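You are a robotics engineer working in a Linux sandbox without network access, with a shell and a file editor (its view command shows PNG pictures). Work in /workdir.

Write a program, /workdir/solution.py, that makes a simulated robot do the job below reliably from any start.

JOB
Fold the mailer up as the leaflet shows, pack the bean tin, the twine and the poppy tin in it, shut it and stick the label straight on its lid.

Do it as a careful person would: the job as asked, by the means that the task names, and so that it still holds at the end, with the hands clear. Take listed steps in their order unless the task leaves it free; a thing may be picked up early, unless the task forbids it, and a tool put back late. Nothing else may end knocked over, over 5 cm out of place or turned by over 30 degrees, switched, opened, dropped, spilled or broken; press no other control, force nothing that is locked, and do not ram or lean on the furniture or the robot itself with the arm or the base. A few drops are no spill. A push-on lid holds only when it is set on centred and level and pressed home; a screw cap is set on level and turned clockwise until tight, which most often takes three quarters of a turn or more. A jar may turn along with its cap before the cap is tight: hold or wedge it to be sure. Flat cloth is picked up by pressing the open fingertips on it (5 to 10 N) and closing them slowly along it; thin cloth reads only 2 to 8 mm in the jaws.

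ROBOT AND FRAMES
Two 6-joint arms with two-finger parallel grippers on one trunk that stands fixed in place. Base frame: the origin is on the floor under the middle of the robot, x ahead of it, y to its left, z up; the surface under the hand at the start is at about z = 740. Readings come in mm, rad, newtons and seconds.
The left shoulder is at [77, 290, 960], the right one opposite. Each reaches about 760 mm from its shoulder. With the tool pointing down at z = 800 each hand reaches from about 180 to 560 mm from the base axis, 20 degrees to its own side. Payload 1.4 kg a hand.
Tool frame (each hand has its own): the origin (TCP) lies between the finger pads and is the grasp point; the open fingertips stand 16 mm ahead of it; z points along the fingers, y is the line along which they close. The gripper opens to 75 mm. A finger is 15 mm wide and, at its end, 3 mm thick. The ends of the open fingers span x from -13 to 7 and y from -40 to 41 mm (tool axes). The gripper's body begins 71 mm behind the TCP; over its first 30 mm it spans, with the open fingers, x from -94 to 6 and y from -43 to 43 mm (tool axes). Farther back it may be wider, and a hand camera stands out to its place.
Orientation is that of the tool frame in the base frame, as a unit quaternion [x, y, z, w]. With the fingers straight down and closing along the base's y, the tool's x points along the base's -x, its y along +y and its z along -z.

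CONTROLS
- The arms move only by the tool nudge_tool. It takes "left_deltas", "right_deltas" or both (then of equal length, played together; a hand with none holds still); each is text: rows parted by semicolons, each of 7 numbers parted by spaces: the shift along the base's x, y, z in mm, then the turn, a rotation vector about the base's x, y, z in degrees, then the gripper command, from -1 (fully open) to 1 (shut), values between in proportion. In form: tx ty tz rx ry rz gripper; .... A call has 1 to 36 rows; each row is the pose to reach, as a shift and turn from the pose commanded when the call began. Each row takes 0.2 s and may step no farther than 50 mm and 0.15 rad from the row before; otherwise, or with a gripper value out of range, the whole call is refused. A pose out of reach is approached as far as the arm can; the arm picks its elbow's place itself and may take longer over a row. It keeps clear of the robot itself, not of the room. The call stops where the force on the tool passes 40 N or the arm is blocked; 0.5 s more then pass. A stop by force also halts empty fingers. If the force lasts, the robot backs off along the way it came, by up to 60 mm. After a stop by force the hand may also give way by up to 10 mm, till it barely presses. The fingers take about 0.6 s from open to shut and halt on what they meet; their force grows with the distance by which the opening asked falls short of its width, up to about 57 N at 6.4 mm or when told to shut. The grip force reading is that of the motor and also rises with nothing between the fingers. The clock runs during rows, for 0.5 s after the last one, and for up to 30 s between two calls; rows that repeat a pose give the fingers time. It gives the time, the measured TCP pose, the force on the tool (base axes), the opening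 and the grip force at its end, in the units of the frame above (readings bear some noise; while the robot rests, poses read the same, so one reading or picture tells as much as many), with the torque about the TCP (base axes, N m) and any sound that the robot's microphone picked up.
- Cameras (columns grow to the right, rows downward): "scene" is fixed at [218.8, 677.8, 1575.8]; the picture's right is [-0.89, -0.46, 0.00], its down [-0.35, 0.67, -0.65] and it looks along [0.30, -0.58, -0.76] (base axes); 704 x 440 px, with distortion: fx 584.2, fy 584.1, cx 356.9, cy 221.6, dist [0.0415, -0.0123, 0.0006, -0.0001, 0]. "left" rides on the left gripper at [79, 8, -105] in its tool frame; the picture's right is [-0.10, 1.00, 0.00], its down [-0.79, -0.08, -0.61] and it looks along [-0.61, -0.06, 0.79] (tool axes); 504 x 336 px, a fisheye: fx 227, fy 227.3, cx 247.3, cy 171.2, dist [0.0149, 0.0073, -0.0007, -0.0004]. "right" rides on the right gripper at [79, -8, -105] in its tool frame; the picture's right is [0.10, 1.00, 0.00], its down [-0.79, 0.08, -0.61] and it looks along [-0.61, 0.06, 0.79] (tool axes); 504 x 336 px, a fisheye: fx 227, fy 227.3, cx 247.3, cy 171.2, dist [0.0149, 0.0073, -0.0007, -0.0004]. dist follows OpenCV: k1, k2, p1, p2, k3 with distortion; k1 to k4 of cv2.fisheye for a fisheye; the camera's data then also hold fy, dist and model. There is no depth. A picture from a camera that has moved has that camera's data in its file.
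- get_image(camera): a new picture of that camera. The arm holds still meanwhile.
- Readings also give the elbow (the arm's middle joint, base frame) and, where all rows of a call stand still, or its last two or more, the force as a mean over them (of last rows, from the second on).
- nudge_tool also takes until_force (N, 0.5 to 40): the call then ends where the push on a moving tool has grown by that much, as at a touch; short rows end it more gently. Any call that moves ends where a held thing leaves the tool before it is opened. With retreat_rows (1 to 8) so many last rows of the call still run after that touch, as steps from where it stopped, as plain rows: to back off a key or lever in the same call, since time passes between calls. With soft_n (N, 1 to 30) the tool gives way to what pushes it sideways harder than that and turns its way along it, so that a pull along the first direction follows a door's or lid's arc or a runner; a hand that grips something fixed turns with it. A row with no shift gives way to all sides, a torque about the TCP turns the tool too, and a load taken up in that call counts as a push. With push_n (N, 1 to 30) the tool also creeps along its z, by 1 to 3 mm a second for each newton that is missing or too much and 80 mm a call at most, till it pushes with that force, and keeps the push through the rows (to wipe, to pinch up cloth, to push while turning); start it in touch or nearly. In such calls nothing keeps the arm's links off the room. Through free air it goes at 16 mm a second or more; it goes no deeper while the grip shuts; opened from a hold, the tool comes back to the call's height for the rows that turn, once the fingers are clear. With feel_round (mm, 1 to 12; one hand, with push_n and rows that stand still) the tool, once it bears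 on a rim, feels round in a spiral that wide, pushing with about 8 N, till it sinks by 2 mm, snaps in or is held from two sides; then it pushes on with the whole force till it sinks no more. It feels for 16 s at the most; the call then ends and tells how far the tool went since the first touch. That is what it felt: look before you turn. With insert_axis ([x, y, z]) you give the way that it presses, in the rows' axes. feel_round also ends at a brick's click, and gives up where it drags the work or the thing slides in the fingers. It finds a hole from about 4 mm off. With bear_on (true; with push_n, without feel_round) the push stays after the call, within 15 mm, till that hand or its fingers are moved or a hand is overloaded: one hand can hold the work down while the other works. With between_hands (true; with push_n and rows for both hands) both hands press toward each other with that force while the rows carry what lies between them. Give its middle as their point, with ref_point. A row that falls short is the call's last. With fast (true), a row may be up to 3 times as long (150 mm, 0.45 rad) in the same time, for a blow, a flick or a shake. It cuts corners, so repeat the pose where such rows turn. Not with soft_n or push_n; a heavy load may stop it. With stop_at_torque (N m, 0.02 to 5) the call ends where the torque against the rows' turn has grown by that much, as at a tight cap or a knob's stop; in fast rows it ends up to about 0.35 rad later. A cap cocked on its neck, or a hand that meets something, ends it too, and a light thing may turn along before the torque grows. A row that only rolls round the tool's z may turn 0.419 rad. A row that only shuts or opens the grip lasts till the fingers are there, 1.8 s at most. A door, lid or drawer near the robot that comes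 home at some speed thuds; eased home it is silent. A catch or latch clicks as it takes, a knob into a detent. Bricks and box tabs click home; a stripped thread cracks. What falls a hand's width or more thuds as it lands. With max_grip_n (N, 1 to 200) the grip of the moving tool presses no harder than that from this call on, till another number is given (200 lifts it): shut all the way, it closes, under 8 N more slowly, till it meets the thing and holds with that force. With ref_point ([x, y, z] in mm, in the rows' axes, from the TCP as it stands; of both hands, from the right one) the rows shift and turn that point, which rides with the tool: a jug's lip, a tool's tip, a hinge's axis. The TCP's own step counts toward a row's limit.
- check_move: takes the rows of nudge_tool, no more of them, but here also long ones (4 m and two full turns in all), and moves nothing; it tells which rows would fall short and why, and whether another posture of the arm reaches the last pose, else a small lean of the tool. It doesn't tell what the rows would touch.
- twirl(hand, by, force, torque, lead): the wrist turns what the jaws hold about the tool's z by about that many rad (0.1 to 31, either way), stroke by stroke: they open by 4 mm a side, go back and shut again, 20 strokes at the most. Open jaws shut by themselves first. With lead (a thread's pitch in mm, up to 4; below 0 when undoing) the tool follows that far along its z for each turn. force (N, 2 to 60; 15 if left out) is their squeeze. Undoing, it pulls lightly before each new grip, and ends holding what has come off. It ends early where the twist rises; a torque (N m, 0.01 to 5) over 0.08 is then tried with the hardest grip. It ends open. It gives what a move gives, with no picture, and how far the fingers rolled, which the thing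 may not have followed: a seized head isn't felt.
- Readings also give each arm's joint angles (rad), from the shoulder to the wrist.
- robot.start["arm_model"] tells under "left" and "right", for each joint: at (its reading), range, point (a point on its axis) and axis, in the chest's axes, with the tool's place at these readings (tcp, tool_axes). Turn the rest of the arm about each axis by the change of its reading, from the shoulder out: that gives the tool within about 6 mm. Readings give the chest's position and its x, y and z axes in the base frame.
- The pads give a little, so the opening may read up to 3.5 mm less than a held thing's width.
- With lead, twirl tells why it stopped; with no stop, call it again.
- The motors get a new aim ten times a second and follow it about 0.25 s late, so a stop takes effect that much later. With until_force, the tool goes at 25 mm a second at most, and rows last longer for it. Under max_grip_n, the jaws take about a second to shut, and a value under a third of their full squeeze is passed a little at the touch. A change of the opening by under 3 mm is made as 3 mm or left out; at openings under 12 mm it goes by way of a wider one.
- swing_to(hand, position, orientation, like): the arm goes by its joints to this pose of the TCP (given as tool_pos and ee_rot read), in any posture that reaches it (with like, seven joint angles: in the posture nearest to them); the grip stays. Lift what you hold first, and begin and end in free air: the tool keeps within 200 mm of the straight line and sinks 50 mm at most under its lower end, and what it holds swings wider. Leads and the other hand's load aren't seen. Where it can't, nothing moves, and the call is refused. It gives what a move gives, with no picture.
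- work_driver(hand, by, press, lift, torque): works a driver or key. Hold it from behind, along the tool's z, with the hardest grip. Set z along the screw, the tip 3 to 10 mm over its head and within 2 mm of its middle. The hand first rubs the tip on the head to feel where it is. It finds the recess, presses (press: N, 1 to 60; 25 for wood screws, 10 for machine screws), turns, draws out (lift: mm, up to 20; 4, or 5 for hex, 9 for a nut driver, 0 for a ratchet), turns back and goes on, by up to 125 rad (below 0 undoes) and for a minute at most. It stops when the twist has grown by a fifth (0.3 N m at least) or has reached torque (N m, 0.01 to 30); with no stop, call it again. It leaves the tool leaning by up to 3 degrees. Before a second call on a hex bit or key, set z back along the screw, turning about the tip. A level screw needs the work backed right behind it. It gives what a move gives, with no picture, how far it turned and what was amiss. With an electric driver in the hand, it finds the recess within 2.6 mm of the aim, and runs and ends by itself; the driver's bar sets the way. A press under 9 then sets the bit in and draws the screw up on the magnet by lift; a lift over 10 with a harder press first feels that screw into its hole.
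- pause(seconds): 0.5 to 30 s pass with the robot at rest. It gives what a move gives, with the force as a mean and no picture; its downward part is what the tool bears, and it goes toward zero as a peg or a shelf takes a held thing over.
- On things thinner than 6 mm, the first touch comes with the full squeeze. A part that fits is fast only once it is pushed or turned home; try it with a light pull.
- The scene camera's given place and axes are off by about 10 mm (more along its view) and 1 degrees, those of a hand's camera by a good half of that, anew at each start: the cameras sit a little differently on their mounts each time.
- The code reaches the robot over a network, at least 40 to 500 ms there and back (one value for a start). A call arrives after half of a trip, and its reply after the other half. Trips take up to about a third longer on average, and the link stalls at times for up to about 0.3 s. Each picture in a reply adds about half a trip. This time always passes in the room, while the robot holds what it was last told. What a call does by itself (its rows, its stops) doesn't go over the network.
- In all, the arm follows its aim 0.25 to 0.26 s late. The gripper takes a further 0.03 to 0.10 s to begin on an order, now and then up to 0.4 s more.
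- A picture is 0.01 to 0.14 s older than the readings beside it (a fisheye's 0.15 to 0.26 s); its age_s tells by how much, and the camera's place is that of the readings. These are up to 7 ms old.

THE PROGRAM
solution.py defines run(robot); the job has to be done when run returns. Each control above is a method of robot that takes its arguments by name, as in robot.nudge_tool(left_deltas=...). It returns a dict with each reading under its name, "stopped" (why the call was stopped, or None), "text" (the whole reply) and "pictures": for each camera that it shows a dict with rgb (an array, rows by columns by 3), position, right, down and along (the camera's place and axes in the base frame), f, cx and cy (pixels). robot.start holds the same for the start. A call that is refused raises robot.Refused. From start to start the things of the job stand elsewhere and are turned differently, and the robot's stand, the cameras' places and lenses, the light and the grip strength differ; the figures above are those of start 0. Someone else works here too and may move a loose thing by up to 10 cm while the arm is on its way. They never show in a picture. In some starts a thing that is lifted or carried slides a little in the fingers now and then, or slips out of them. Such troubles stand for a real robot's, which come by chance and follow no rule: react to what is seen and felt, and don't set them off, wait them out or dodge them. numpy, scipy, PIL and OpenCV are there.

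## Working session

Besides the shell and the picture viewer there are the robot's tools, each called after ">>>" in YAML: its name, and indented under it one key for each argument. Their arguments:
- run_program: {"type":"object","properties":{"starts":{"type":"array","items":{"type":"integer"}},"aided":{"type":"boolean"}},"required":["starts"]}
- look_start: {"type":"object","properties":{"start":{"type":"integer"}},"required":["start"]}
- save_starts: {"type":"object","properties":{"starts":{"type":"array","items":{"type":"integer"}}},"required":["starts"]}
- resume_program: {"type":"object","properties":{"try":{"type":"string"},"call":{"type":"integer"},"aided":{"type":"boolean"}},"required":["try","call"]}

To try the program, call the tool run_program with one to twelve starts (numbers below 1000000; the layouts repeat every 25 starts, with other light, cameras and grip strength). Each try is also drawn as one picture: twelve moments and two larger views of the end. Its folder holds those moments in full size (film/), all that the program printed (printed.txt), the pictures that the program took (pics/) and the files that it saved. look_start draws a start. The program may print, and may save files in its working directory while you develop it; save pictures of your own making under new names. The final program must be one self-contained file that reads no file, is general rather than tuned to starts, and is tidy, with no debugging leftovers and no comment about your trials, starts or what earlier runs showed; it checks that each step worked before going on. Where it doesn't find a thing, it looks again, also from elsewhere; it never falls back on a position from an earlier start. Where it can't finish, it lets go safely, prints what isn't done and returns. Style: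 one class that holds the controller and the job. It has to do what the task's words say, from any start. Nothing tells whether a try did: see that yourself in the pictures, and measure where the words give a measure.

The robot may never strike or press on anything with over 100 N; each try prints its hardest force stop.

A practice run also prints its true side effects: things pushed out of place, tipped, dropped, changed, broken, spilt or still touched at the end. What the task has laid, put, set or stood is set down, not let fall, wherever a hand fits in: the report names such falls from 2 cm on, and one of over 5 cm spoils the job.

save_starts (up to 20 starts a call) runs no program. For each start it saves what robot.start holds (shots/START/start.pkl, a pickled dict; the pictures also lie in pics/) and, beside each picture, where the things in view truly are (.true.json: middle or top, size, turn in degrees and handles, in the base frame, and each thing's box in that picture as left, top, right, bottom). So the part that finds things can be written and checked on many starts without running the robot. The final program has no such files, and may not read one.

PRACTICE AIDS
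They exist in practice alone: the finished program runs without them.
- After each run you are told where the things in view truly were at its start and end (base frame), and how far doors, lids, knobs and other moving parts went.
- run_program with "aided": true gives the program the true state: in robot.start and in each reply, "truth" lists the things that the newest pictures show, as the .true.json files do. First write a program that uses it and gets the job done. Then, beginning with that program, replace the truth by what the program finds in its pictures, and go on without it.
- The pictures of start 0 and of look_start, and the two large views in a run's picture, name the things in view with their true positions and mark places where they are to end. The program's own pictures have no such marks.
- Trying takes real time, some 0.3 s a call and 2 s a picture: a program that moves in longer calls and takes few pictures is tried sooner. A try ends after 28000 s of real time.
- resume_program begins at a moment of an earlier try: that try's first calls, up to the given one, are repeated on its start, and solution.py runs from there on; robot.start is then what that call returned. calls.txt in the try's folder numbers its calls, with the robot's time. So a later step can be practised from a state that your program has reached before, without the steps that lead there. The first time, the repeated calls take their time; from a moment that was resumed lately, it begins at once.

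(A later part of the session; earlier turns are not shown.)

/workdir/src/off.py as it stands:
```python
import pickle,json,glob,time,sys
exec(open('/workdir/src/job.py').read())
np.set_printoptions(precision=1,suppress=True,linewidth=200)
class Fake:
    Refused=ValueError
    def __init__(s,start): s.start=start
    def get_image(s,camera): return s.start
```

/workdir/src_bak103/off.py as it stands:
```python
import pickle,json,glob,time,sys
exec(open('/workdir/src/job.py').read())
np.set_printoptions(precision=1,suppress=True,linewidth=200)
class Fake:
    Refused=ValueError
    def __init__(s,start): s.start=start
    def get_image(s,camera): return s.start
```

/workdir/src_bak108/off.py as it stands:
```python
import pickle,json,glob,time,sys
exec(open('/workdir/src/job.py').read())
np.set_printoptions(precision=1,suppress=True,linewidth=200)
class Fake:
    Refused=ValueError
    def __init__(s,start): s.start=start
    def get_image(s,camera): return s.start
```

```bash
cd /workdir/src; python3 - <<'E'
import re
def ends(f,tail):
    s=open(f).read().rstrip('\n'); open(f,'w').write(s+tail)
for f in ('p1_math.py','p2_vision.py','p3a_tables.py'): ends(f,'\n\n\n')
for f in ('p3_control.py','p4_see.py','p5_goods.py','p6_fold.py','p7_pack.py','p8_label.py'):
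    s=open(f).read().lstrip('\n').rstrip('\n'); open(f,'w').write(s+'\n\n')
s=open('p9_end.py').read().lstrip('\n'); open('p9_end.py','w').write(s)
E
./mk.sh; python3 - <<'E'
import re
s=open('job.py').read(); L=s.split('\n')
for pat in (r'\n\n\n+    ',r'[^\n]\n\n?(def |class |# -----)',r'\n\n\n\n'):
    for m in re.finditer(pat,s): n=s[:m.start()].count('\n'); print(n,L[n:n+4])
E
python3 dry.py | tail -2; python3 x15.py | tail -3; cmp job.py ../solution.py; wc job.py; cp ../solution.py ../final_v1.py
```

```text
23 ['# ---------------------------------------------------------------- rotations', '', 'def unit(vector):', '    return np.asarray(vector, float) / (np.linalg.norm(vector) + 1e-12)']
445 ['# ---------------------------------------------------------------- fitting the mailer to pictures', '', 'def edge_marks(spacing=7):', '    """Points along all panel edges: their panel, place in the flat blank and direction."""']
739 ['# ---------------------------------------------------------------- the controller and the job', '', 'def step(at=None, lean=None, **more):', '    """A waypoint in the mailer\'s frame, with y outward on the moving hand\'s side; see MailerJob.waypoint."""']
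((600, 460, -36), (1, 90, 62)) 40 609 approach_label l span 0
((330, 330, -10), (1, 90, 46)) 40 607 peel_label l trunk 3
15 [ 479.   32. -123.] work 392 -56 lanes [-120, -56] -35 moved 2 drags 6 room 4 edge 98 goods [ 560. -408.] [ 388. -432.] [ 473. -449.] 1s
16 [352.  28. -11.] work 375 -56 lanes [-56, -92] -35 moved 2 drags 1 room 30 edge 198 goods [ 572. -304.] [ 580. -380.] [ 504. -345.] 0s
17 [326.  69.  -8.] work 375 0 lanes [0, 0] -35 moved 3 drags 1 room 48 edge 175 goods [ 560. -304.] [ 500. -252.] [ 576. -236.] 0s
  2280  14334 119179 job.py
```

>>> run_program:
  starts: [18,19,20,21,22,23,24,128,2012,3009]

```text
start 18: the program ran to its end; ended at 525 s after 277 calls; force stops 0; side effects: none; picture: runs/109_start18/film.png
truly, at the start (base frame, mm): mailer middle [436.0, 89.0, 741.0], turned -111.0 degrees; bean tin middle [389.0, -220.0, 748.0], turned -45.0 degrees; mailer inside top [440.0, 88.0, 743.0], turned -111.0 degrees; twine middle [600.0, -187.0, 749.0], turned -1.0 degrees; poppy tin middle [711.0, -218.0, 748.0], turned 96.0 degrees; label middle [639.0, 314.0, 815.0], turned -60.0 degrees; new foam ring middle [415.0, 750.0, 754.0], turned 0.0 degrees; scrap tray middle [575.0, 640.0, 752.0], turned -90.0 degrees; mailer left front ear middle [389.0, 238.0, 741.0], turned to -0.0 degrees (shut 90.0, open 0.0); mailer left inner wall middle [512.0, 289.0, 741.0], turned to 0.0 degrees (shut 90.0, open 0.0); mailer left wall top middle [498.0, 253.0, 741.0], turned to 0.0 degrees (shut 90.0, open 0.0); mailer left outer wall middle [484.0, 215.0, 741.0], turned to 0.0 degrees (shut 90.0, open 0.0); mailer right inner wall middle [361.0, -111.0, 741.0], turned to 0.0 degrees (shut 90.0, open 0.0); label feeder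 middle [672.0, 333.0, 777.0], turned -60.0 degrees; mailer front wall middle [345.0, 124.0, 741.0], turned to 0.0 degrees (shut 90.0, open 0.0)
truly, at the end (base frame, mm): mailer middle [436.0, 89.0, 741.0], turned -111.0 degrees; bean tin middle [602.0, -303.0, 748.0], turned 2.0 degrees; mailer inside top [440.0, 88.0, 743.0], turned -111.0 degrees; twine middle [513.0, -256.0, 749.0], turned -29.0 degrees; poppy tin middle [591.0, -227.0, 748.0], turned 94.0 degrees; label middle [639.0, 314.0, 815.0], turned -60.0 degrees; mailer right lid wing middle [578.0, -87.0, 741.0], turned to 0.0 degrees (shut 90.0, open 0.0); mailer right back ear middle [483.0, -60.0, 741.0], turned to 0.0 degrees (shut 90.0, open 0.0); mailer right inner wall middle [361.0, -111.0, 741.0], turned to 0.0 degrees (shut 90.0, open 0.0); mailer tuck flap middle [705.0, -12.0, 741.0], turned to -0.0 degrees (shut 90.0, open 0.0); mailer lid middle [618.0, 20.0, 741.0], turned to -0.0 degrees (shut 90.0, open 0.0); mailer right wall top middle [375.0, -74.0, 741.0], turned to 0.0 degrees (shut 90.0, open 0.0); mailer right outer wall middle [389.0, -37.0, 741.0], turned to -0.0 degrees (shut 90.0, open 0.0); mailer left front ear middle [389.0, 238.0, 741.0], turned to -0.0 degrees (shut 90.0, open 0.0); mailer back wall middle [528.0, 54.0, 741.0], turned to -0.0 degrees (shut 90.0, open 0.0); mailer left inner wall middle [512.0, 289.0, 741.0], turned to 0.0 degrees (shut 90.0, open 0.0)
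truly, parts that move: mailer left front ear turns from 90 (shut) to 0 (open) degrees: -0 at the start, -0 to -0 on the way, -0 at the end; mailer left inner wall turns from 90 (shut) to 0 (open) degrees: 0 at the start, 0 to 0 on the way, 0 at the end; mailer left wall top turns from 90 (shut) to 0 (open) degrees: 0 at the start, 0 to 0 on the way, 0 at the end; mailer left outer wall turns from 90 (shut) to 0 (open) degrees: 0 at the start, 0 to 0 on the way, 0 at the end; mailer right inner wall turns from 90 (shut) to 0 (open) degrees: 0 at the start, 0 to 0 on the way, 0 at the end; mailer front wall turns from 90 (shut) to 0 (open) degrees: 0 at the start, 0 to 0 on the way, 0 at the end; mailer right wall top turns from 90 (shut) to 0 (open) degrees: 0 at the start, 0 to 0 on the way, 0 at the end; mailer right outer wall turns from 90 (shut) to 0 (open) degrees: -0 at the start, -0 to -0 on the way, -0 at the end
Setback in making room: the poppy tin cannot be picked up.
Setback in making room: the poppy tin cannot be picked up.
Not done: making room, breaking the creases, the front wall, the back wall, the ears, the right wall, the left wall, packing, the wings, shutting the lid, laying the label, pressing the label on.

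start 19: the program ran to its end; ended at 1451 s after 671 calls; force stops 0; side effects: none; picture: runs/109_start19/film.png
truly, at the start (base frame, mm): mailer middle [404.0, 58.0, 741.0], turned -84.0 degrees; bean tin middle [282.0, -161.0, 748.0], turned -88.0 degrees; mailer inside top [408.0, 59.0, 743.0], turned -84.0 degrees; twine middle [335.0, -242.0, 749.0], turned -174.0 degrees; poppy tin middle [593.0, -210.0, 748.0], turned -148.0 degrees; label middle [513.0, 297.0, 815.0], turned -67.0 degrees; mailer front wall middle [307.0, 47.0, 741.0], turned to 0.0 degrees (shut 90.0, open 0.0); mailer left front ear middle [294.0, 169.0, 741.0], turned to -0.0 degrees (shut 90.0, open 0.0); mailer right inner wall middle [428.0, -155.0, 741.0], turned to 0.0 degrees (shut 90.0, open 0.0); mailer right wall top middle [423.0, -116.0, 741.0], turned to 0.0 degrees (shut 90.0, open 0.0); mailer left outer wall middle [388.0, 192.0, 741.0], turned to 0.0 degrees (shut 90.0, open 0.0); mailer right front ear middle [321.0, -75.0, 741.0], turned to -0.0 degrees (shut 90.0, open 0.0); mailer right outer wall middle [419.0, -76.0, 741.0], turned to -0.0 degrees (shut 90.0, open 0.0); mailer left wall top middle [384.0, 232.0, 741.0], turned to 0.0 degrees (shut 90.0, open 0.0); mailer left inner wall middle [380.0, 271.0, 741.0], turned to 0.0 degrees (shut 90.0, open 0.0); mailer left back ear middle [486.0, 191.0, 741.0], turned to 0.0 degrees (shut 90.0, open 0.0)
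truly, at the end (base frame, mm): label middle [379.0, -19.0, 814.0], turned -86.0 degrees; mailer right wall top middle [385.0, -118.0, 815.0], turned to 80.3 degrees (shut 90.0, open 0.0); mailer right outer wall middle [385.0, -122.0, 778.0], turned to 89.7 degrees (shut 90.0, open 0.0); mailer right inner wall middle [385.0, -115.0, 780.0], turned to 99.1 degrees (shut 90.0, open 0.0); mailer lid middle [381.0, -23.0, 812.0], turned to 91.0 degrees (shut 90.0, open 0.0); mailer front wall middle [319.0, -26.0, 778.0], turned to 89.3 degrees (shut 90.0, open 0.0); mailer left wall top middle [377.0, 72.0, 815.0], turned to 80.2 degrees (shut 90.0, open 0.0); mailer left inner wall middle [377.0, 68.0, 780.0], turned to 99.2 degrees (shut 90.0, open 0.0); new foam ring middle [315.0, 700.0, 754.0], turned 0.0 degrees; scrap tray middle [475.0, 590.0, 752.0], turned -90.0 degrees; mailer left outer wall middle [376.0, 75.0, 778.0], turned to 89.7 degrees (shut 90.0, open 0.0); label feeder middle [548.0, 311.0, 777.0], turned -67.0 degrees
truly, parts that move: mailer front wall turns from 90 (shut) to 0 (open) degrees: 0 at the start, 0 to 127.1 on the way, 89.3 at the end; mailer left front ear turns from 90 (shut) to 0 (open) degrees: -0 at the start, -0 to 156.9 on the way, 89.6 at the end; mailer right inner wall turns from 90 (shut) to 0 (open) degrees: 0 at the start, 0 to 109.6 on the way, 99.1 at the end; mailer right wall top turns from 90 (shut) to 0 (open) degrees: 0 at the start, -1.5 to 98.3 on the way, 80.3 at the end; mailer left outer wall turns from 90 (shut) to 0 (open) degrees: 0 at the start, -0.9 to 90.4 on the way, 89.7 at the end; mailer right front ear turns from 90 (shut) to 0 (open) degrees: -0 at the start, -0 to 155.3 on the way, 89.6 at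 the end; mailer right outer wall turns from 90 (shut) to 0 (open) degrees: -0 at the start, -0 to 90.4 on the way, 89.7 at the end; mailer left wall top turns from 90 (shut) to 0 (open) degrees: 0 at the start, -5.3 to 98.5 on the way, 80.2 at the end

start 20: the program ran to its end; ended at 1420 s after 740 calls; force stops 0; side effects: none; picture: runs/109_start20/film.png
truly, at the start (base frame, mm): mailer middle [374.0, -46.0, 741.0], turned -91.0 degrees; bean tin middle [480.0, -262.0, 748.0], turned 51.0 degrees; mailer inside top [378.0, -46.0, 743.0], turned -91.0 degrees; twine middle [622.0, -306.0, 749.0], turned 93.0 degrees; poppy tin middle [302.0, -360.0, 748.0], turned -70.0 degrees; label middle [461.0, 308.0, 815.0], turned -71.0 degrees; mailer left front ear middle [278.0, 78.0, 741.0], turned to -0.0 degrees (shut 90.0, open 0.0); mailer right inner wall middle [372.0, -260.0, 741.0], turned to 0.0 degrees (shut 90.0, open 0.0); mailer right wall top middle [372.0, -221.0, 741.0], turned to 0.0 degrees (shut 90.0, open 0.0); mailer front wall middle [276.0, -45.0, 741.0], turned to 0.0 degrees (shut 90.0, open 0.0); mailer right front ear middle [276.0, -167.0, 741.0], turned to -0.0 degrees (shut 90.0, open 0.0); mailer right outer wall middle [373.0, -181.0, 741.0], turned to -0.0 degrees (shut 90.0, open 0.0); mailer left outer wall middle [375.0, 89.0, 741.0], turned to 0.0 degrees (shut 90.0, open 0.0); mailer left wall top middle [376.0, 129.0, 741.0], turned to 0.0 degrees (shut 90.0, open 0.0); mailer left inner wall middle [376.0, 168.0, 741.0], turned to 0.0 degrees (shut 90.0, open 0.0); mailer right back ear middle [469.0, -169.0, 741.0], turned to 0.0 degrees (shut 90.0, open 0.0)
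truly, at the end (base frame, mm): label middle [374.0, -32.0, 814.0], turned -93.0 degrees; mailer right wall top middle [374.0, -119.0, 815.0], turned to 80.1 degrees (shut 90.0, open 0.0); mailer right outer wall middle [374.0, -122.0, 778.0], turned to 89.7 degrees (shut 90.0, open 0.0); mailer right inner wall middle [374.0, -115.0, 780.0], turned to 99.3 degrees (shut 90.0, open 0.0); mailer lid middle [376.0, -24.0, 812.0], turned to 91.2 degrees (shut 90.0, open 0.0); mailer front wall middle [314.0, -23.0, 778.0], turned to 89.3 degrees (shut 90.0, open 0.0); new foam ring middle [315.0, 650.0, 754.0], turned 0.0 degrees; label feeder middle [477.0, 310.0, 777.0], turned -63.0 degrees; scrap tray middle [475.0, 540.0, 752.0], turned -90.0 degrees; mailer left wall top middle [377.0, 71.0, 815.0], turned to 80.3 degrees (shut 90.0, open 0.0); mailer left lid wing middle [378.0, 62.0, 785.0], turned to 92.0 degrees (shut 90.0, open 0.0); mailer left inner wall middle [377.0, 67.0, 780.0], turned to 99.1 degrees (shut 90.0, open 0.0); mailer left outer wall middle [377.0, 75.0, 778.0], turned to 89.7 degrees (shut 90.0, open 0.0)
truly, parts that move: mailer left front ear turns from 90 (shut) to 0 (open) degrees: -0 at the start, -0 to 157 on the way, 89.6 at the end; mailer right inner wall turns from 90 (shut) to 0 (open) degrees: 0 at the start, 0 to 110.5 on the way, 99.3 at the end; mailer right wall top turns from 90 (shut) to 0 (open) degrees: 0 at the start, -1.2 to 98.3 on the way, 80.1 at the end; mailer front wall turns from 90 (shut) to 0 (open) degrees: 0 at the start, 0 to 125.3 on the way, 89.3 at the end; mailer right front ear turns from 90 (shut) to 0 (open) degrees: -0 at the start, -0 to 157.3 on the way, 89.6 at the end; mailer right outer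 wall turns from 90 (shut) to 0 (open) degrees: -0 at the start, -0 to 90.4 on the way, 89.7 at the end; mailer left outer wall turns from 90 (shut) to 0 (open) degrees: 0 at the start, -0.9 to 90.4 on the way, 89.7 at the end; mailer left wall top turns from 90 (shut) to 0 (open) degrees: 0 at the start, -5.4 to 98.4 on the way, 80.3 at the end

start 21: the program ran to its end; ended at 1632 s after 697 calls; force stops 0; side effects: none; picture: runs/109_start21/film.png
truly, at the start (base frame, mm): mailer middle [427.0, 61.0, 741.0], turned -78.0 degrees; bean tin middle [588.0, -286.0, 748.0], turned -35.0 degrees; mailer inside top [431.0, 61.0, 743.0], turned -78.0 degrees; twine middle [419.0, -289.0, 749.0], turned 66.0 degrees; poppy tin middle [624.0, -130.0, 748.0], turned 136.0 degrees; label middle [600.0, 318.0, 815.0], turned -96.0 degrees; mailer right front ear middle [358.0, -79.0, 742.0], turned to 0.0 degrees (shut 90.0, open 0.0); mailer right inner wall middle [472.0, -149.0, 742.0], turned to 0.0 degrees (shut 90.0, open 0.0); mailer right wall top middle [463.0, -111.0, 742.0], turned to 0.0 degrees (shut 90.0, open 0.0); mailer right outer wall middle [455.0, -72.0, 742.0], turned to 0.0 degrees (shut 90.0, open 0.0); new foam ring middle [365.0, 700.0, 754.0], turned 0.0 degrees; scrap tray middle [525.0, 590.0, 752.0], turned -90.0 degrees; mailer front wall middle [332.0, 40.0, 741.0], turned to 0.0 degrees (shut 90.0, open 0.0); mailer right back ear middle [547.0, -39.0, 741.0], turned to 0.0 degrees (shut 90.0, open 0.0); mailer left inner wall middle [383.0, 270.0, 742.0], turned to 0.0 degrees (shut 90.0, open 0.0); mailer left wall top middle [391.0, 232.0, 742.0], turned to 0.0 degrees (shut 90.0, open 0.0)
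truly, at the end (base frame, mm): label middle [381.0, -17.0, 814.0], turned -88.0 degrees; mailer right wall top middle [380.0, -116.0, 815.0], turned to 86.9 degrees (shut 90.0, open 0.0); mailer right outer wall middle [380.0, -119.0, 778.0], turned to 89.6 degrees (shut 90.0, open 0.0); mailer right inner wall middle [380.0, -112.0, 779.0], turned to 92.5 degrees (shut 90.0, open 0.0); mailer lid middle [378.0, -21.0, 812.0], turned to 91.2 degrees (shut 90.0, open 0.0); mailer front wall middle [316.0, -22.0, 778.0], turned to 89.3 degrees (shut 90.0, open 0.0); mailer left wall top middle [375.0, 74.0, 815.0], turned to 80.0 degrees (shut 90.0, open 0.0); mailer left inner wall middle [375.0, 70.0, 780.0], turned to 99.3 degrees (shut 90.0, open 0.0); mailer left outer wall middle [375.0, 78.0, 778.0], turned to 89.7 degrees (shut 90.0, open 0.0); new foam ring middle [365.0, 700.0, 754.0], turned 0.0 degrees; scrap tray middle [525.0, 590.0, 752.0], turned -90.0 degrees
truly, parts that move: mailer right front ear turns from 90 (shut) to 0 (open) degrees: 0 at the start, 0 to 157.1 on the way, 89.6 at the end; mailer right inner wall turns from 90 (shut) to 0 (open) degrees: 0 at the start, 0 to 111.1 on the way, 92.5 at the end; mailer right wall top turns from 90 (shut) to 0 (open) degrees: 0 at the start, -1.1 to 98.3 on the way, 86.9 at the end; mailer right outer wall turns from 90 (shut) to 0 (open) degrees: 0 at the start, 0 to 90.4 on the way, 89.6 at the end; mailer front wall turns from 90 (shut) to 0 (open) degrees: 0 at the start, 0 to 128.7 on the way, 89.3 at the end; mailer right back ear turns from 90 (shut) to 0 (open) degrees: 0 at the start, -40.3 to 162.4 on the way, 89.6 at the end; mailer left inner wall turns from 90 (shut) to 0 (open) degrees: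 0 at the start, 0 to 108.3 on the way, 99.3 at the end; mailer left wall top turns from 90 (shut) to 0 (open) degrees: 0 at the start, -5.3 to 98.5 on the way, 80 at the end

start 22: the program ran to its end; ended at 1419 s after 660 calls; force stops 0; side effects: none; picture: runs/109_start22/film.png
truly, at the start (base frame, mm): mailer middle [341.0, -20.0, 741.0], turned -70.0 degrees; bean tin middle [307.0, -384.0, 748.0], turned 55.0 degrees; mailer inside top [345.0, -19.0, 743.0], turned -70.0 degrees; twine middle [419.0, -354.0, 749.0], turned -38.0 degrees; poppy tin middle [276.0, -262.0, 748.0], turned -17.0 degrees; label middle [332.0, 379.0, 815.0], turned -98.0 degrees; label feeder middle [369.0, 374.0, 777.0], turned -98.0 degrees; mailer right inner wall middle [415.0, -221.0, 741.0], turned to 0.0 degrees (shut 90.0, open 0.0); mailer right wall top middle [402.0, -184.0, 741.0], turned to 0.0 degrees (shut 90.0, open 0.0); mailer right front ear middle [293.0, -168.0, 741.0], turned to -0.0 degrees (shut 90.0, open 0.0); mailer right outer wall middle [388.0, -147.0, 741.0], turned to -0.0 degrees (shut 90.0, open 0.0); mailer left inner wall middle [267.0, 181.0, 741.0], turned to 0.0 degrees (shut 90.0, open 0.0); scrap tray middle [475.0, 540.0, 752.0], turned -90.0 degrees; new foam ring middle [315.0, 650.0, 754.0], turned 0.0 degrees; mailer right back ear middle [475.0, -102.0, 741.0], turned to 0.0 degrees (shut 90.0, open 0.0); mailer left wall top middle [281.0, 144.0, 741.0], turned to 0.0 degrees (shut 90.0, open 0.0)
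truly, at the end (base frame, mm): label middle [456.0, -49.0, 814.0], turned -120.0 degrees; mailer right wall top middle [413.0, -129.0, 815.0], turned to 81.2 degrees (shut 90.0, open 0.0); mailer right outer wall middle [412.0, -132.0, 778.0], turned to 89.7 degrees (shut 90.0, open 0.0); mailer right inner wall middle [415.0, -126.0, 780.0], turned to 98.2 degrees (shut 90.0, open 0.0); label feeder middle [369.0, 374.0, 777.0], turned -98.0 degrees; mailer lid middle [460.0, -46.0, 812.0], turned to 91.2 degrees (shut 90.0, open 0.0); mailer front wall middle [406.0, -16.0, 778.0], turned to 89.3 degrees (shut 90.0, open 0.0); new foam ring middle [315.0, 650.0, 754.0], turned 0.0 degrees; scrap tray middle [475.0, 540.0, 752.0], turned -90.0 degrees; mailer left wall top middle [506.0, 37.0, 815.0], turned to 80.5 degrees (shut 90.0, open 0.0); mailer left inner wall middle [505.0, 33.0, 780.0], turned to 98.8 degrees (shut 90.0, open 0.0); mailer left outer wall middle [508.0, 40.0, 778.0], turned to 89.7 degrees (shut 90.0, open 0.0)
truly, parts that move: mailer right inner wall turns from 90 (shut) to 0 (open) degrees: 0 at the start, 0 to 114.1 on the way, 98.2 at the end; mailer right wall top turns from 90 (shut) to 0 (open) degrees: 0 at the start, -1.4 to 98.3 on the way, 81.2 at the end; mailer right front ear turns from 90 (shut) to 0 (open) degrees: -0 at the start, -0 to 156.2 on the way, 89.6 at the end; mailer right outer wall turns from 90 (shut) to 0 (open) degrees: -0 at the start, -0 to 90.4 on the way, 89.7 at the end; mailer left inner wall turns from 90 (shut) to 0 (open) degrees: 0 at the start, 0 to 109.9 on the way, 98.8 at the end; mailer right back ear turns from 90 (shut) to 0 (open) degrees: 0 at the start, -46.9 to 161.9 on the way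, 89.6 at the end; mailer left wall top turns from 90 (shut) to 0 (open) degrees: 0 at the start, -5.3 to 98.4 on the way, 80.5 at the end; mailer front wall turns from 90 (shut) to 0 (open) degrees: 0 at the start, 0 to 125.9 on the way, 89.3 at the end

start 23: the program ran to its end; ended at 1890 s after 931 calls; force stops 0; side effects: none; picture: runs/109_start23/film.png
truly, at the start (base frame, mm): mailer middle [348.0, -20.0, 742.0], turned -106.0 degrees; bean tin middle [272.0, -344.0, 748.0], turned 87.0 degrees; mailer inside top [352.0, -21.0, 743.0], turned -106.0 degrees; twine middle [508.0, -438.0, 749.0], turned 13.0 degrees; poppy tin middle [360.0, -349.0, 748.0], turned -176.0 degrees; label middle [488.0, 241.0, 815.0], turned -95.0 degrees; mailer right inner wall middle [288.0, -226.0, 742.0], turned to 0.0 degrees (shut 90.0, open 0.0); mailer right wall top middle [299.0, -188.0, 742.0], turned to 0.0 degrees (shut 90.0, open 0.0); mailer right back ear middle [406.0, -165.0, 742.0], turned to 0.0 degrees (shut 90.0, open 0.0); mailer right outer wall middle [310.0, -150.0, 742.0], turned to 0.0 degrees (shut 90.0, open 0.0); scrap tray middle [425.0, 490.0, 752.0], turned -90.0 degrees; mailer right lid wing middle [502.0, -185.0, 741.0], turned to 0.0 degrees (shut 90.0, open 0.0); new foam ring middle [265.0, 600.0, 754.0], turned 0.0 degrees; mailer right front ear middle [220.0, -111.0, 741.0], turned to 0.0 degrees (shut 90.0, open 0.0); mailer left inner wall middle [408.0, 185.0, 742.0], turned to -0.0 degrees (shut 90.0, open 0.0); label feeder middle [525.0, 238.0, 777.0], turned -95.0 degrees
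truly, at the end (base frame, mm): label middle [363.0, -25.0, 814.0], turned -87.0 degrees; mailer right wall top middle [366.0, -123.0, 815.0], turned to 80.9 degrees (shut 90.0, open 0.0); mailer right outer wall middle [366.0, -127.0, 778.0], turned to 89.7 degrees (shut 90.0, open 0.0); mailer right inner wall middle [366.0, -120.0, 780.0], turned to 98.4 degrees (shut 90.0, open 0.0); mailer lid middle [363.0, -28.0, 812.0], turned to 91.2 degrees (shut 90.0, open 0.0); mailer front wall middle [301.0, -30.0, 778.0], turned to 89.3 degrees (shut 90.0, open 0.0); mailer tuck flap middle [304.0, -30.0, 777.0], turned to 88.5 degrees (shut 90.0, open 0.0); new foam ring middle [265.0, 600.0, 754.0], turned 0.0 degrees; scrap tray middle [425.0, 490.0, 752.0], turned -90.0 degrees; mailer back wall middle [424.0, -27.0, 778.0], turned to 91.0 degrees (shut 90.0, open 0.0); mailer left wall top middle [361.0, 67.0, 815.0], turned to 79.9 degrees (shut 90.0, open 0.0); mailer left lid wing middle [362.0, 58.0, 785.0], turned to 92.3 degrees (shut 90.0, open 0.0); mailer left inner wall middle [361.0, 63.0, 780.0], turned to 99.4 degrees (shut 90.0, open 0.0); mailer left outer wall middle [361.0, 70.0, 778.0], turned to 89.7 degrees (shut 90.0, open 0.0); label feeder middle [505.0, 237.0, 777.0], turned -91.0 degrees; clogged foam ring middle [525.0, 610.0, 754.0], turned 0.0 degrees
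truly, parts that move: mailer right inner wall turns from 90 (shut) to 0 (open) degrees: 0 at the start, 0 to 113.7 on the way, 98.4 at the end; mailer right wall top turns from 90 (shut) to 0 (open) degrees: 0 at the start, -0.8 to 98.3 on the way, 80.9 at the end; mailer right back ear turns from 90 (shut) to 0 (open) degrees: 0 at the start, -51.6 to 157.8 on the way, 89.6 at the end; mailer right outer wall turns from 90 (shut) to 0 (open) degrees: 0 at the start, 0 to 90.4 on the way, 89.7 at the end; mailer right lid wing turns from 90 (shut) to 0 (open) degrees: 0 at the start, -0.1 to 172 on the way, 92.3 at the end; mailer right front ear turns from 90 (shut) to 0 (open) degrees: 0 at the start, 0 to 157.2 on the way, 89.6 at the end; mailer left inner wall turns from 90 (shut) to 0 (open) degrees: -0 at the start, -0 to 113.8 on the way, 99.4 at the end; mailer back wall turns from 90 (shut) to 0 (open) degrees: -0 at the start, -0.2 to 155.8 on the way, 91 at the end

start 24: the program ran to its end; ended at 1419 s after 704 calls; force stops 0; side effects: none; picture: runs/109_start24/film.png
truly, at the start (base frame, mm): mailer middle [433.0, -22.0, 741.0], turned -58.0 degrees; bean tin middle [394.0, -369.0, 748.0], turned -127.0 degrees; mailer inside top [437.0, -20.0, 743.0], turned -58.0 degrees; twine middle [518.0, -348.0, 749.0], turned -143.0 degrees; poppy tin middle [629.0, -289.0, 748.0], turned -120.0 degrees; label middle [439.0, 375.0, 815.0], turned -122.0 degrees; label feeder middle [470.0, 355.0, 777.0], turned -122.0 degrees; new foam ring middle [365.0, 650.0, 754.0], turned 0.0 degrees; mailer left inner wall middle [321.0, 160.0, 741.0], turned to 0.0 degrees (shut 90.0, open 0.0); scrap tray middle [525.0, 540.0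, 752.0], turned -90.0 degrees; mailer left wall top middle [341.0, 127.0, 741.0], turned to 0.0 degrees (shut 90.0, open 0.0); mailer left back ear middle [451.0, 133.0, 741.0], turned to 0.0 degrees (shut 90.0, open 0.0); mailer left outer wall middle [362.0, 93.0, 741.0], turned to 0.0 degrees (shut 90.0, open 0.0); mailer left lid wing middle [539.0, 178.0, 741.0], turned to 0.0 degrees (shut 90.0, open 0.0); mailer left front ear middle [287.0, 32.0, 741.0], turned to -0.0 degrees (shut 90.0, open 0.0)
truly, at the end (base frame, mm): label middle [462.0, -51.0, 814.0], turned -121.0 degrees; mailer right wall top middle [421.0, -130.0, 815.0], turned to 81.4 degrees (shut 90.0, open 0.0); mailer right outer wall middle [420.0, -133.0, 778.0], turned to 89.7 degrees (shut 90.0, open 0.0); mailer right inner wall middle [423.0, -127.0, 780.0], turned to 98.0 degrees (shut 90.0, open 0.0); mailer lid middle [470.0, -48.0, 812.0], turned to 91.1 degrees (shut 90.0, open 0.0); mailer front wall middle [417.0, -16.0, 778.0], turned to 89.3 degrees (shut 90.0, open 0.0); label feeder middle [470.0, 355.0, 777.0], turned -122.0 degrees; new foam ring middle [365.0, 650.0, 754.0], turned 0.0 degrees; mailer left wall top middle [519.0, 34.0, 815.0], turned to 80.4 degrees (shut 90.0, open 0.0); mailer left lid wing middle [515.0, 25.0, 785.0], turned to 92.3 degrees (shut 90.0, open 0.0); mailer left inner wall middle [517.0, 31.0, 780.0], turned to 99.0 degrees (shut 90.0, open 0.0); scrap tray middle [525.0, 540.0, 752.0], turned -90.0 degrees; mailer left outer wall middle [520.0, 37.0, 778.0], turned to 89.7 degrees (shut 90.0, open 0.0)
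truly, parts that move: mailer left inner wall turns from 90 (shut) to 0 (open) degrees: 0 at the start, 0 to 115.3 on the way, 99 at the end; mailer left wall top turns from 90 (shut) to 0 (open) degrees: 0 at the start, -5.2 to 98.4 on the way, 80.4 at the end; mailer left back ear turns from 90 (shut) to 0 (open) degrees: 0 at the start, -27.5 to 172 on the way, 89.6 at the end; mailer left outer wall turns from 90 (shut) to 0 (open) degrees: 0 at the start, -0.9 to 90.4 on the way, 89.7 at the end; mailer left lid wing turns from 90 (shut) to 0 (open) degrees: 0 at the start, -1.1 to 172 on the way, 92.3 at the end; mailer left front ear turns from 90 (shut) to 0 (open) degrees: -0 at the start, -0 to 158.6 on the way, 89.6 at the end; mailer front wall turns from 90 (shut) to 0 (open) degrees: 0 at the start, 0 to 128.2 on the way, 89.3 at the end; mailer right front ear turns from 90 (shut) to 0 (open) degrees: -0 at the start, -0 to 156.5 on the way, 89.6 at the end

start 128: the program ran to its end; ended at 1401 s after 743 calls; force stops 0; side effects: none; picture: runs/109_start128/film.png
truly, at the start (base frame, mm): mailer middle [322.0, 20.0, 741.0], turned -127.0 degrees; bean tin middle [364.0, -285.0, 748.0], turned 19.0 degrees; mailer inside top [325.0, 18.0, 743.0], turned -127.0 degrees; twine middle [456.0, -355.0, 749.0], turned 100.0 degrees; poppy tin middle [564.0, -319.0, 748.0], turned -44.0 degrees; label middle [476.0, 386.0, 815.0], turned -126.0 degrees; mailer front wall middle [244.0, 79.0, 741.0], turned to 0.0 degrees (shut 90.0, open 0.0); mailer left front ear middle [318.0, 176.0, 741.0], turned to -0.0 degrees (shut 90.0, open 0.0); mailer right front ear middle [172.0, -21.0, 741.0], turned to -0.0 degrees (shut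 90.0, open 0.0); mailer left outer wall middle [403.0, 129.0, 741.0], turned to 0.0 degrees (shut 90.0, open 0.0); mailer right outer wall middle [242.0, -88.0, 741.0], turned to -0.0 degrees (shut 90.0, open 0.0); mailer back wall middle [401.0, -38.0, 741.0], turned to -0.0 degrees (shut 90.0, open 0.0); mailer left wall top middle [426.0, 161.0, 741.0], turned to 0.0 degrees (shut 90.0, open 0.0); mailer right wall top middle [218.0, -120.0, 741.0], turned to 0.0 degrees (shut 90.0, open 0.0); mailer left back ear middle [473.0, 61.0, 741.0], turned to 0.0 degrees (shut 90.0, open 0.0); mailer right back ear middle [327.0, -136.0, 741.0], turned to 0.0 degrees (shut 90.0, open 0.0)
truly, at the end (base frame, mm): label middle [469.0, -53.0, 814.0], turned -123.0 degrees; mailer right wall top middle [416.0, -133.0, 815.0], turned to 88.2 degrees (shut 90.0, open 0.0); mailer right outer wall middle [414.0, -135.0, 778.0], turned to 89.6 degrees (shut 90.0, open 0.0); mailer right lid wing middle [422.0, -127.0, 785.0], turned to 89.2 degrees (shut 90.0, open 0.0); mailer right inner wall middle [418.0, -129.0, 779.0], turned to 91.2 degrees (shut 90.0, open 0.0); mailer lid middle [469.0, -53.0, 812.0], turned to 91.2 degrees (shut 90.0, open 0.0); mailer front wall middle [417.0, -19.0, 778.0], turned to 89.3 degrees (shut 90.0, open 0.0); label feeder middle [506.0, 365.0, 777.0], turned -126.0 degrees; scrap tray middle [425.0, 590.0, 752.0], turned -90.0 degrees; mailer left wall top middle [522.0, 26.0, 815.0], turned to 81.0 degrees (shut 90.0, open 0.0); mailer left inner wall middle [520.0, 23.0, 780.0], turned to 98.4 degrees (shut 90.0, open 0.0); new foam ring middle [265.0, 700.0, 754.0], turned 0.0 degrees; mailer left outer wall middle [524.0, 29.0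, 778.0], turned to 89.7 degrees (shut 90.0, open 0.0)
truly, parts that move: mailer front wall turns from 90 (shut) to 0 (open) degrees: 0 at the start, 0 to 129.5 on the way, 89.3 at the end; mailer left front ear turns from 90 (shut) to 0 (open) degrees: -0 at the start, -0 to 155.6 on the way, 89.6 at the end; mailer right front ear turns from 90 (shut) to 0 (open) degrees: -0 at the start, -0 to 154.8 on the way, 89.5 at the end; mailer left outer wall turns from 90 (shut) to 0 (open) degrees: 0 at the start, -0.9 to 90.4 on the way, 89.7 at the end; mailer right outer wall turns from 90 (shut) to 0 (open) degrees: -0 at the start, -0 to 90.4 on the way, 89.6 at the end; mailer back wall turns from 90 (shut) to 0 (open) degrees: -0 at the start, -0 to 154.7 on the way, 91 at the end; mailer left wall top turns from 90 (shut) to 0 (open) degrees: 0 at the start, -5.2 to 98.4 on the way, 81 at the end; mailer right wall top turns from 90 (shut) to 0 (open) degrees: 0 at the start, -0.5 to 98.1 on the way, 88.2 at the end

start 2012: the program ran to its end; ended at 1404 s after 734 calls; force stops 0; side effects: none; picture: runs/109_start2012/film.png
truly, at the start (base frame, mm): mailer middle [410.0, -110.0, 741.0], turned -88.0 degrees; bean tin middle [542.0, -328.0, 748.0], turned 78.0 degrees; mailer inside top [414.0, -110.0, 743.0], turned -88.0 degrees; twine middle [484.0, -429.0, 749.0], turned -5.0 degrees; poppy tin middle [294.0, -391.0, 748.0], turned -119.0 degrees; label middle [453.0, 305.0, 815.0], turned -69.0 degrees; mailer left front ear middle [309.0, 8.0, 741.0], turned to 0.0 degrees (shut 90.0, open 0.0); mailer front wall middle [312.0, -114.0, 741.0], turned to 0.0 degrees (shut 90.0, open 0.0); mailer left outer wall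 middle [405.0, 24.0, 742.0], turned to 0.0 degrees (shut 90.0, open 0.0); mailer left wall top middle [403.0, 64.0, 742.0], turned to 0.0 degrees (shut 90.0, open 0.0); mailer left inner wall middle [402.0, 103.0, 742.0], turned to 0.0 degrees (shut 90.0, open 0.0); mailer left back ear middle [502.0, 16.0, 741.0], turned to 0.0 degrees (shut 90.0, open 0.0); mailer right front ear middle [318.0, -237.0, 741.0], turned to -0.0 degrees (shut 90.0, open 0.0); mailer back wall middle [508.0, -107.0, 741.0], turned to -0.0 degrees (shut 90.0, open 0.0); mailer right outer wall middle [415.0, -245.0, 741.0], turned to 0.0 degrees (shut 90.0, open 0.0); mailer right wall top middle [417.0, -285.0, 741.0], turned to 0.0 degrees (shut 90.0, open 0.0)
truly, at the end (base frame, mm): label middle [390.0, -35.0, 814.0], turned -91.0 degrees; mailer right wall top middle [386.0, -134.0, 815.0], turned to 89.5 degrees (shut 90.0, open 0.0); mailer right lid wing middle [388.0, -126.0, 785.0], turned to 89.2 degrees (shut 90.0, open 0.0); mailer right outer wall middle [386.0, -137.0, 778.0], turned to 89.6 degrees (shut 90.0, open 0.0); mailer right inner wall middle [386.0, -130.0, 779.0], turned to 89.9 degrees (shut 90.0, open 0.0); mailer lid middle [387.0, -39.0, 812.0], turned to 91.2 degrees (shut 90.0, open 0.0); mailer front wall middle [325.0, -38.0, 778.0], turned to 89.3 degrees (shut 90.0, open 0.0); new foam ring middle [315.0, 600.0, 754.0], turned 0.0 degrees; label feeder middle [489.0, 318.0, 777.0], turned -69.0 degrees; scrap tray middle [475.0, 490.0, 752.0], turned -90.0 degrees; mailer left wall top middle [387.0, 57.0, 815.0], turned to 81.7 degrees (shut 90.0, open 0.0); mailer left inner wall middle [387.0, 53.0, 780.0], turned to 97.7 degrees (shut 90.0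, open 0.0); mailer left outer wall middle [387.0, 60.0, 778.0], turned to 89.7 degrees (shut 90.0, open 0.0); clogged foam ring middle [575.0, 610.0, 754.0], turned 0.0 degrees; cat fountain bowl middle [445.0, 750.0, 789.0], turned -90.0 degrees
truly, parts that move: mailer left front ear turns from 90 (shut) to 0 (open) degrees: 0 at the start, 0 to 157.3 on the way, 89.6 at the end; mailer front wall turns from 90 (shut) to 0 (open) degrees: 0 at the start, 0 to 127.3 on the way, 89.3 at the end; mailer left outer wall turns from 90 (shut) to 0 (open) degrees: 0 at the start, -0.9 to 90.4 on the way, 89.7 at the end; mailer left wall top turns from 90 (shut) to 0 (open) degrees: 0 at the start, -5.2 to 98.2 on the way, 81.7 at the end; mailer left inner wall turns from 90 (shut) to 0 (open) degrees: 0 at the start, 0 to 107.6 on the way, 97.7 at the end; mailer left back ear turns from 90 (shut) to 0 (open) degrees: 0 at the start, -26.7 to 172 on the way, 89.6 at the end; mailer right front ear turns from 90 (shut) to 0 (open) degrees: -0 at the start, -0 to 157.8 on the way, 89.6 at the end; mailer back wall turns from 90 (shut) to 0 (open) degrees: -0 at the start, -0 to 155.4 on the way, 91 at the end

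start 3009: the program ran to its end; ended at 1562 s after 821 calls; force stops 0; side effects: none; picture: runs/109_start3009/film.png
truly, at the start (base frame, mm): mailer middle [331.0, -93.0, 741.0], turned -76.0 degrees; bean tin middle [367.0, -428.0, 748.0], turned -147.0 degrees; mailer inside top [335.0, -92.0, 743.0], turned -76.0 degrees; twine middle [591.0, -384.0, 749.0], turned 123.0 degrees; poppy tin middle [536.0, -279.0, 748.0], turned -65.0 degrees; label middle [303.0, 336.0, 815.0], turned -123.0 degrees; mailer left outer wall middle [299.0, 38.0, 741.0], turned to 0.0 degrees (shut 90.0, open 0.0); mailer right inner wall middle [383.0, -301.0, 741.0], turned to 0.0 degrees (shut 90.0, open 0.0); mailer left wall top middle [289.0, 77.0, 741.0], turned to 0.0 degrees (shut 90.0, open 0.0); mailer left front ear middle [208.0, 3.0, 741.0], turned to -0.0 degrees (shut 90.0, open 0.0); mailer right wall top middle [374.0, -263.0, 741.0], turned to 0.0 degrees (shut 90.0, open 0.0); mailer left inner wall middle [280.0, 115.0, 741.0], turned to 0.0 degrees (shut 90.0, open 0.0); mailer right outer wall middle [364.0, -224.0, 741.0], turned to -0.0 degrees (shut 90.0, open 0.0); mailer right front ear middle [267.0, -235.0, 741.0], turned to -0.0 degrees (shut 90.0, open 0.0); mailer left back ear middle [396.0, 49.0, 741.0], turned to 0.0 degrees (shut 90.0, open 0.0); mailer front wall middle [237.0, -117.0, 741.0], turned to 0.0 degrees (shut 90.0, open 0.0)
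truly, at the end (base frame, mm): label middle [472.0, -36.0, 814.0], turned -119.0 degrees; mailer right wall top middle [429.0, -129.0, 815.0], turned to 86.9 degrees (shut 90.0, open 0.0); mailer right lid wing middle [434.0, -123.0, 785.0], turned to 89.2 degrees (shut 90.0, open 0.0); mailer right outer wall middle [427.0, -132.0, 778.0], turned to 89.6 degrees (shut 90.0, open 0.0); mailer right inner wall middle [431.0, -125.0, 779.0], turned to 92.5 degrees (shut 90.0, open 0.0); label feeder middle [335.0, 316.0, 777.0], turned -124.0 degrees; mailer lid middle [476.0, -46.0, 812.0], turned to 91.2 degrees (shut 90.0, open 0.0); mailer front wall middle [422.0, -15.0, 778.0], turned to 89.3 degrees (shut 90.0, open 0.0); new foam ring middle [315.0, 600.0, 754.0], turned 0.0 degrees; scrap tray middle [475.0, 490.0, 752.0], turned -90.0 degrees; mailer left wall top middle [523.0, 37.0, 815.0], turned to 81.1 degrees (shut 90.0, open 0.0); mailer left inner wall middle [521.0, 33.0, 780.0], turned to 98.3 degrees (shut 90.0, open 0.0); mailer left outer wall middle [525.0, 40.0, 778.0], turned to 89.7 degrees (shut 90.0, open 0.0); clogged foam ring middle [575.0, 610.0, 754.0], turned 0.0 degrees; cat fountain bowl middle [445.0, 750.0, 789.0], turned -90.0 degrees
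truly, parts that move: mailer left outer wall turns from 90 (shut) to 0 (open) degrees: 0 at the start, -0.8 to 90.4 on the way, 89.7 at the end; mailer right inner wall turns from 90 (shut) to 0 (open) degrees: 0 at the start, 0 to 111.3 on the way, 92.5 at the end; mailer left wall top turns from 90 (shut) to 0 (open) degrees: 0 at the start, -5.2 to 98.3 on the way, 81.1 at the end; mailer left front ear turns from 90 (shut) to 0 (open) degrees: -0 at the start, -0 to 157.3 on the way, 89.6 at the end; mailer right wall top turns from 90 (shut) to 0 (open) degrees: 0 at the start, -0.6 to 94.9 on the way, 86.9 at the end; mailer left inner wall turns from 90 (shut) to 0 (open) degrees: 0 at the start, 0 to 108.6 on the way, 98.3 at the end; mailer right outer wall turns from 90 (shut) to 0 (open) degrees: -0 at the start, -1 to 90.4 on the way, 89.6 at the end; mailer right front ear turns from 90 (shut) to 0 (open) degrees: -0 at the start, -0 to 156.9 on the way, 89.5 at the end
```

```bash
cd /workdir; ls runs/109_start18; sed -n '70,200p' runs/109_start18/calls.txt | cut -c1-150 | head -70
```

```text
calls.txt
film
film.png
pics
printed.txt
solution.py
70 137.1 s nudge_tool
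71 142.0 s nudge_tool
72 143.5 s nudge_tool
73 146.4 s nudge_tool
74 149.4 s nudge_tool
75 151.4 s nudge_tool
76 153.8 s nudge_tool
77 154.7 s swing_to
78 156.3 s nudge_tool
79 156.5 s get_image
80 159.1 s nudge_tool
81 162.2 s nudge_tool
82 163.8 s nudge_tool
83 165.8 s nudge_tool
84 168.9 s nudge_tool
85 171.6 s nudge_tool
86 175.4 s nudge_tool
87 175.6 s get_image
88 177.0 s nudge_tool
89 179.7 s nudge_tool
90 180.9 s nudge_tool
91 184.0 s nudge_tool
92 186.0 s nudge_tool
93 187.7 s nudge_tool
94 187.8 s get_image
95 189.4 s nudge_tool
96 192.1 s nudge_tool
97 193.4 s nudge_tool
98 194.7 s nudge_tool
99 196.5 s nudge_tool
100 197.6 s nudge_tool
101 197.8 s get_image
102 199.1 s nudge_tool
103 201.8 s nudge_tool
104 203.1 s nudge_tool
105 204.3 s nudge_tool
106 206.4 s nudge_tool
107 207.4 s nudge_tool
108 207.6 s get_image
109 209.2 s nudge_tool
110 211.9 s nudge_tool
111 213.1 s nudge_tool
112 214.4 s nudge_tool
113 216.2 s nudge_tool
114 217.3 s nudge_tool
115 217.4 s get_image
116 218.8 s nudge_tool
117 221.5 s nudge_tool
118 222.8 s nudge_tool
119 224.0 s nudge_tool
120 226.1 s nudge_tool
121 227.1 s nudge_tool
122 227.3 s get_image
123 228.7 s nudge_tool
124 231.3 s nudge_tool
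125 232.6 s nudge_tool
126 233.9 s nudge_tool
127 235.9 s nudge_tool
128 237.0 s nudge_tool
129 237.1 s get_image
130 238.5 s nudge_tool
131 241.2 s nudge_tool
132 242.5 s nudge_tool
133 243.7 s nudge_tool
134 245.6 s nudge_tool
135 247.5 s nudge_tool
136 248.5 s nudge_tool
137 250.4 s nudge_tool
138 252.3 s nudge_tool
139 256.7 s nudge_tool
```

View /workdir/runs/109_start18/film.png

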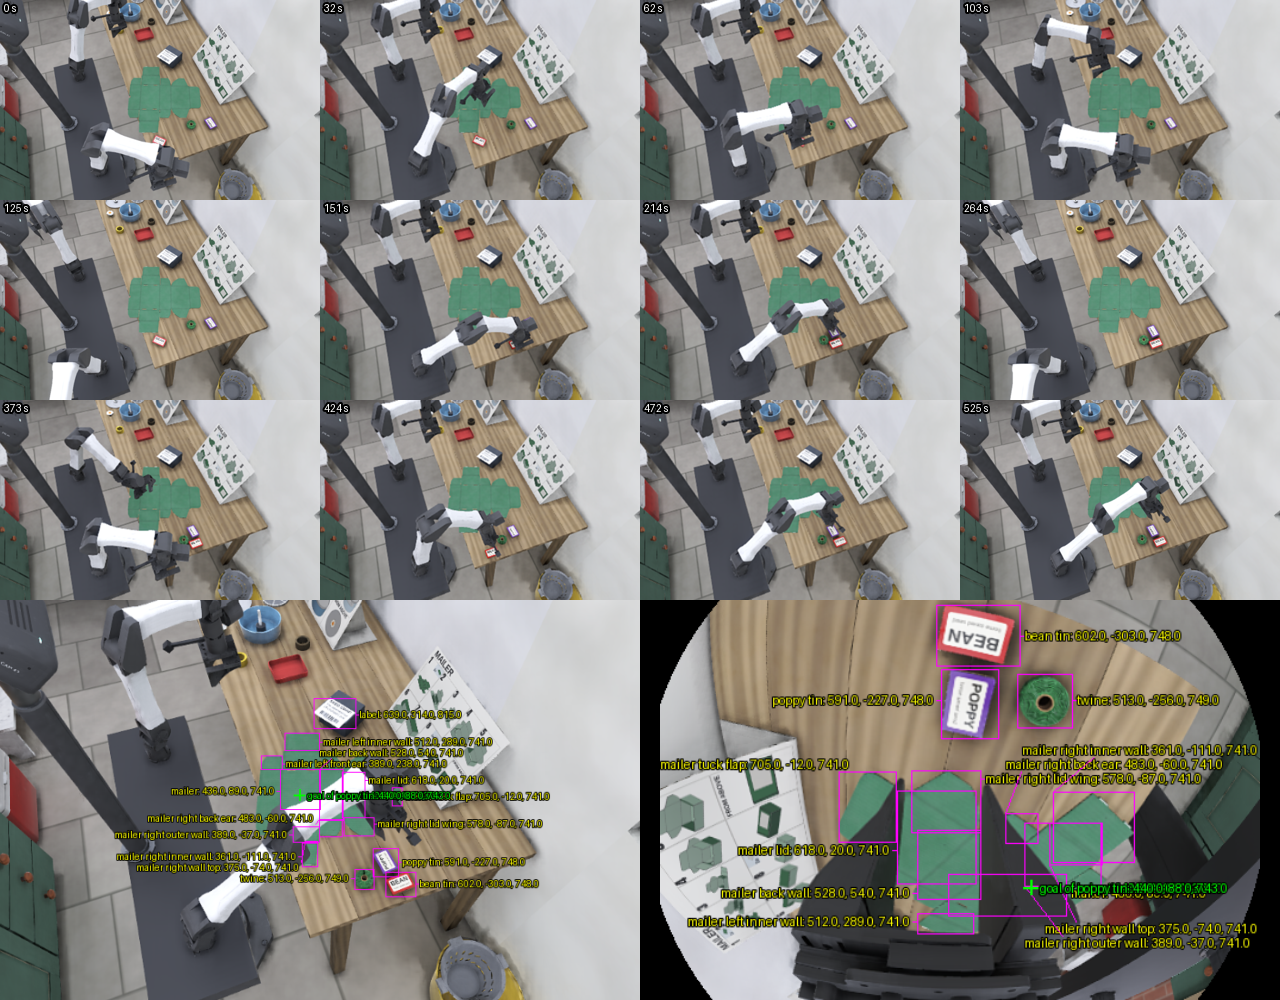

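```bash
cd /workdir/src; cat x15.py; ls ../runs/109_start23/pics | grep scene | tail -14 | tr '\n' ' '; ls ../runs/109_start20/pics | grep "scene.png" | tail -14 | tr '\n' ' '
```

```text
exec(open('/workdir/src/off.py').read())
import sys
rng=np.random.default_rng(0)
TB={0:(260,-392,774),1:(252,-490,770),2:(172,-392,686),3:(204,-384,678),4:(252,-400,766),5:(204,-400,714),6:(268,-400,778),7:(316,-448,826),8:(220,-396,738),9:(200,-488,718),10:(328,-392,838),11:(208,-364,722),12:(212,-500,718),13:(252,-500,758),14:(212,-452,722),15:(312,-484,794),16:(208,-452,718),17:(212,-348,722)}
class J(MailerJob):
    def calibrate(s,*a): pass
    def survey_table(s,*a): pass
    def spread_arms(s): pass
    def find(s,n): pass
    def park(s,h): pass
    def rise(s,*a): pass
    def look(s,*a): pass
    def fly(s,*a): pass
    def pick(s,name,p): s.cur=name
    def set_aside(s,outlines):
        goal=s.free_place(s.cur,outlines,lambda points: np.linalg.norm(points-[560,-380,TABLE],axis=-1)); s.things[s.cur]=Record(place=goal,yaw=0); s.moved+=1; return True
    def bring(s,x,y):
        room=distances([s.footprint(n) for n in s.things]); s.worst=99; s.n=0; s.minx=999; s.path=[s.state.copy()]
        while not s.near(x,y,(9,16,3.5)) and s.n<20:
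            a,b,st=s.plan_drag(x,y); s.n+=1; yaw=np.radians(s.state[5]); o=complex(*s.state[:2]); sp=(complex(*a[:2])-o)*np.exp(-1j*yaw); sl=complex(*(b-a)[:2]); sl*=(1-5/abs(sl))*rng.uniform(.85,1.15)*np.exp(1j*rng.normal(0,.08))
            M,Y=dragged(o+50*np.exp(1j*yaw),yaw,np.array([sp]),np.array([sl])); Y=yaw+(Y-yaw)*rng.uniform(.75,1.25)
            s.worst=min(s.worst,on_map(room,M+(blank_rim()-50)*np.exp(1j*Y)).min()); s.minx=min(s.minx,M.real.min()-s.table.near)
            p=M[-1,0]-50*np.exp(1j*Y[-1,0]); s.state=flat_state(p.real,p.imag,np.degrees(Y[-1,0])); s.path.append(s.state.copy())
def load(k,yaw=None):
    T={}
    for f in glob.glob(f'/workdir/shots/{k}/pics/*.true.json'):
        j=json.load(open(f)); T.update({t['name']:t for t in (j if isinstance(j,list) else j.get('things',j.get('truth')))})
    j=J(Fake(pickle.load(open(f'/workdir/shots/{k}/start.pkl','rb')))); j.table=Record(**dict(zip(('near','right','far'),TB[k]))); j.moved=0
    j.state=flat_state(*T['mailer']['centre'][:2],wrapped(T['mailer']['yaw']+90))
    if yaw is not None:
        c=j.state[:3]+90*level(j.state[5]); j.state=flat_state(*(c-90*level(yaw))[:2],yaw)
    j.things={n:Record(place=np.r_[T[n]['centre'][:2],740.],yaw=T[n]['yaw']+(90 if n=='label' else 0)) for n in (*GOODS,'label')}
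    return j
def case(k,yaw=None):
    j=load(k,yaw); s0=j.state[[0,1,5]].round(); t=time.time()
    try: j.prepare()
    except RuntimeError as e: print(k,s0,e,[j.things[n].place[:2] for n in GOODS]); return
    print(k,s0,'work',j.work_x,j.work_y,'lanes',[int(j.lane(r,j.hold_x,j.work_y)) for r in(EAR_ROOM,ROLL_ROOM)],j.lane(WING_ROOM,j.hold_x,-35),'moved',j.moved,'drags',j.n,'room %.0f edge %.0f'%(j.worst,j.minx),'goods',*[j.things[n].place[:2].round() for n in GOODS],'%.0fs'%(time.time()-t))
    return j
if __name__=='__main__':
    for k in range(18): case(k)
920_scene.json 920_scene.png 925_scene.json 925_scene.png 936_scene.json 936_scene.png 941_scene.json 941_scene.png 954_scene.json 954_scene.png 969_scene.json 969_scene.png 974_scene.json 974_scene.png 654_scene.png 667_scene.png 672_scene.png 681_scene.png 707_scene.png 710_scene.png 721_scene.png 732_scene.png 737_scene.png 743_scene.png 749_scene.png 763_scene.png 778_scene.png 783_scene.png 
```

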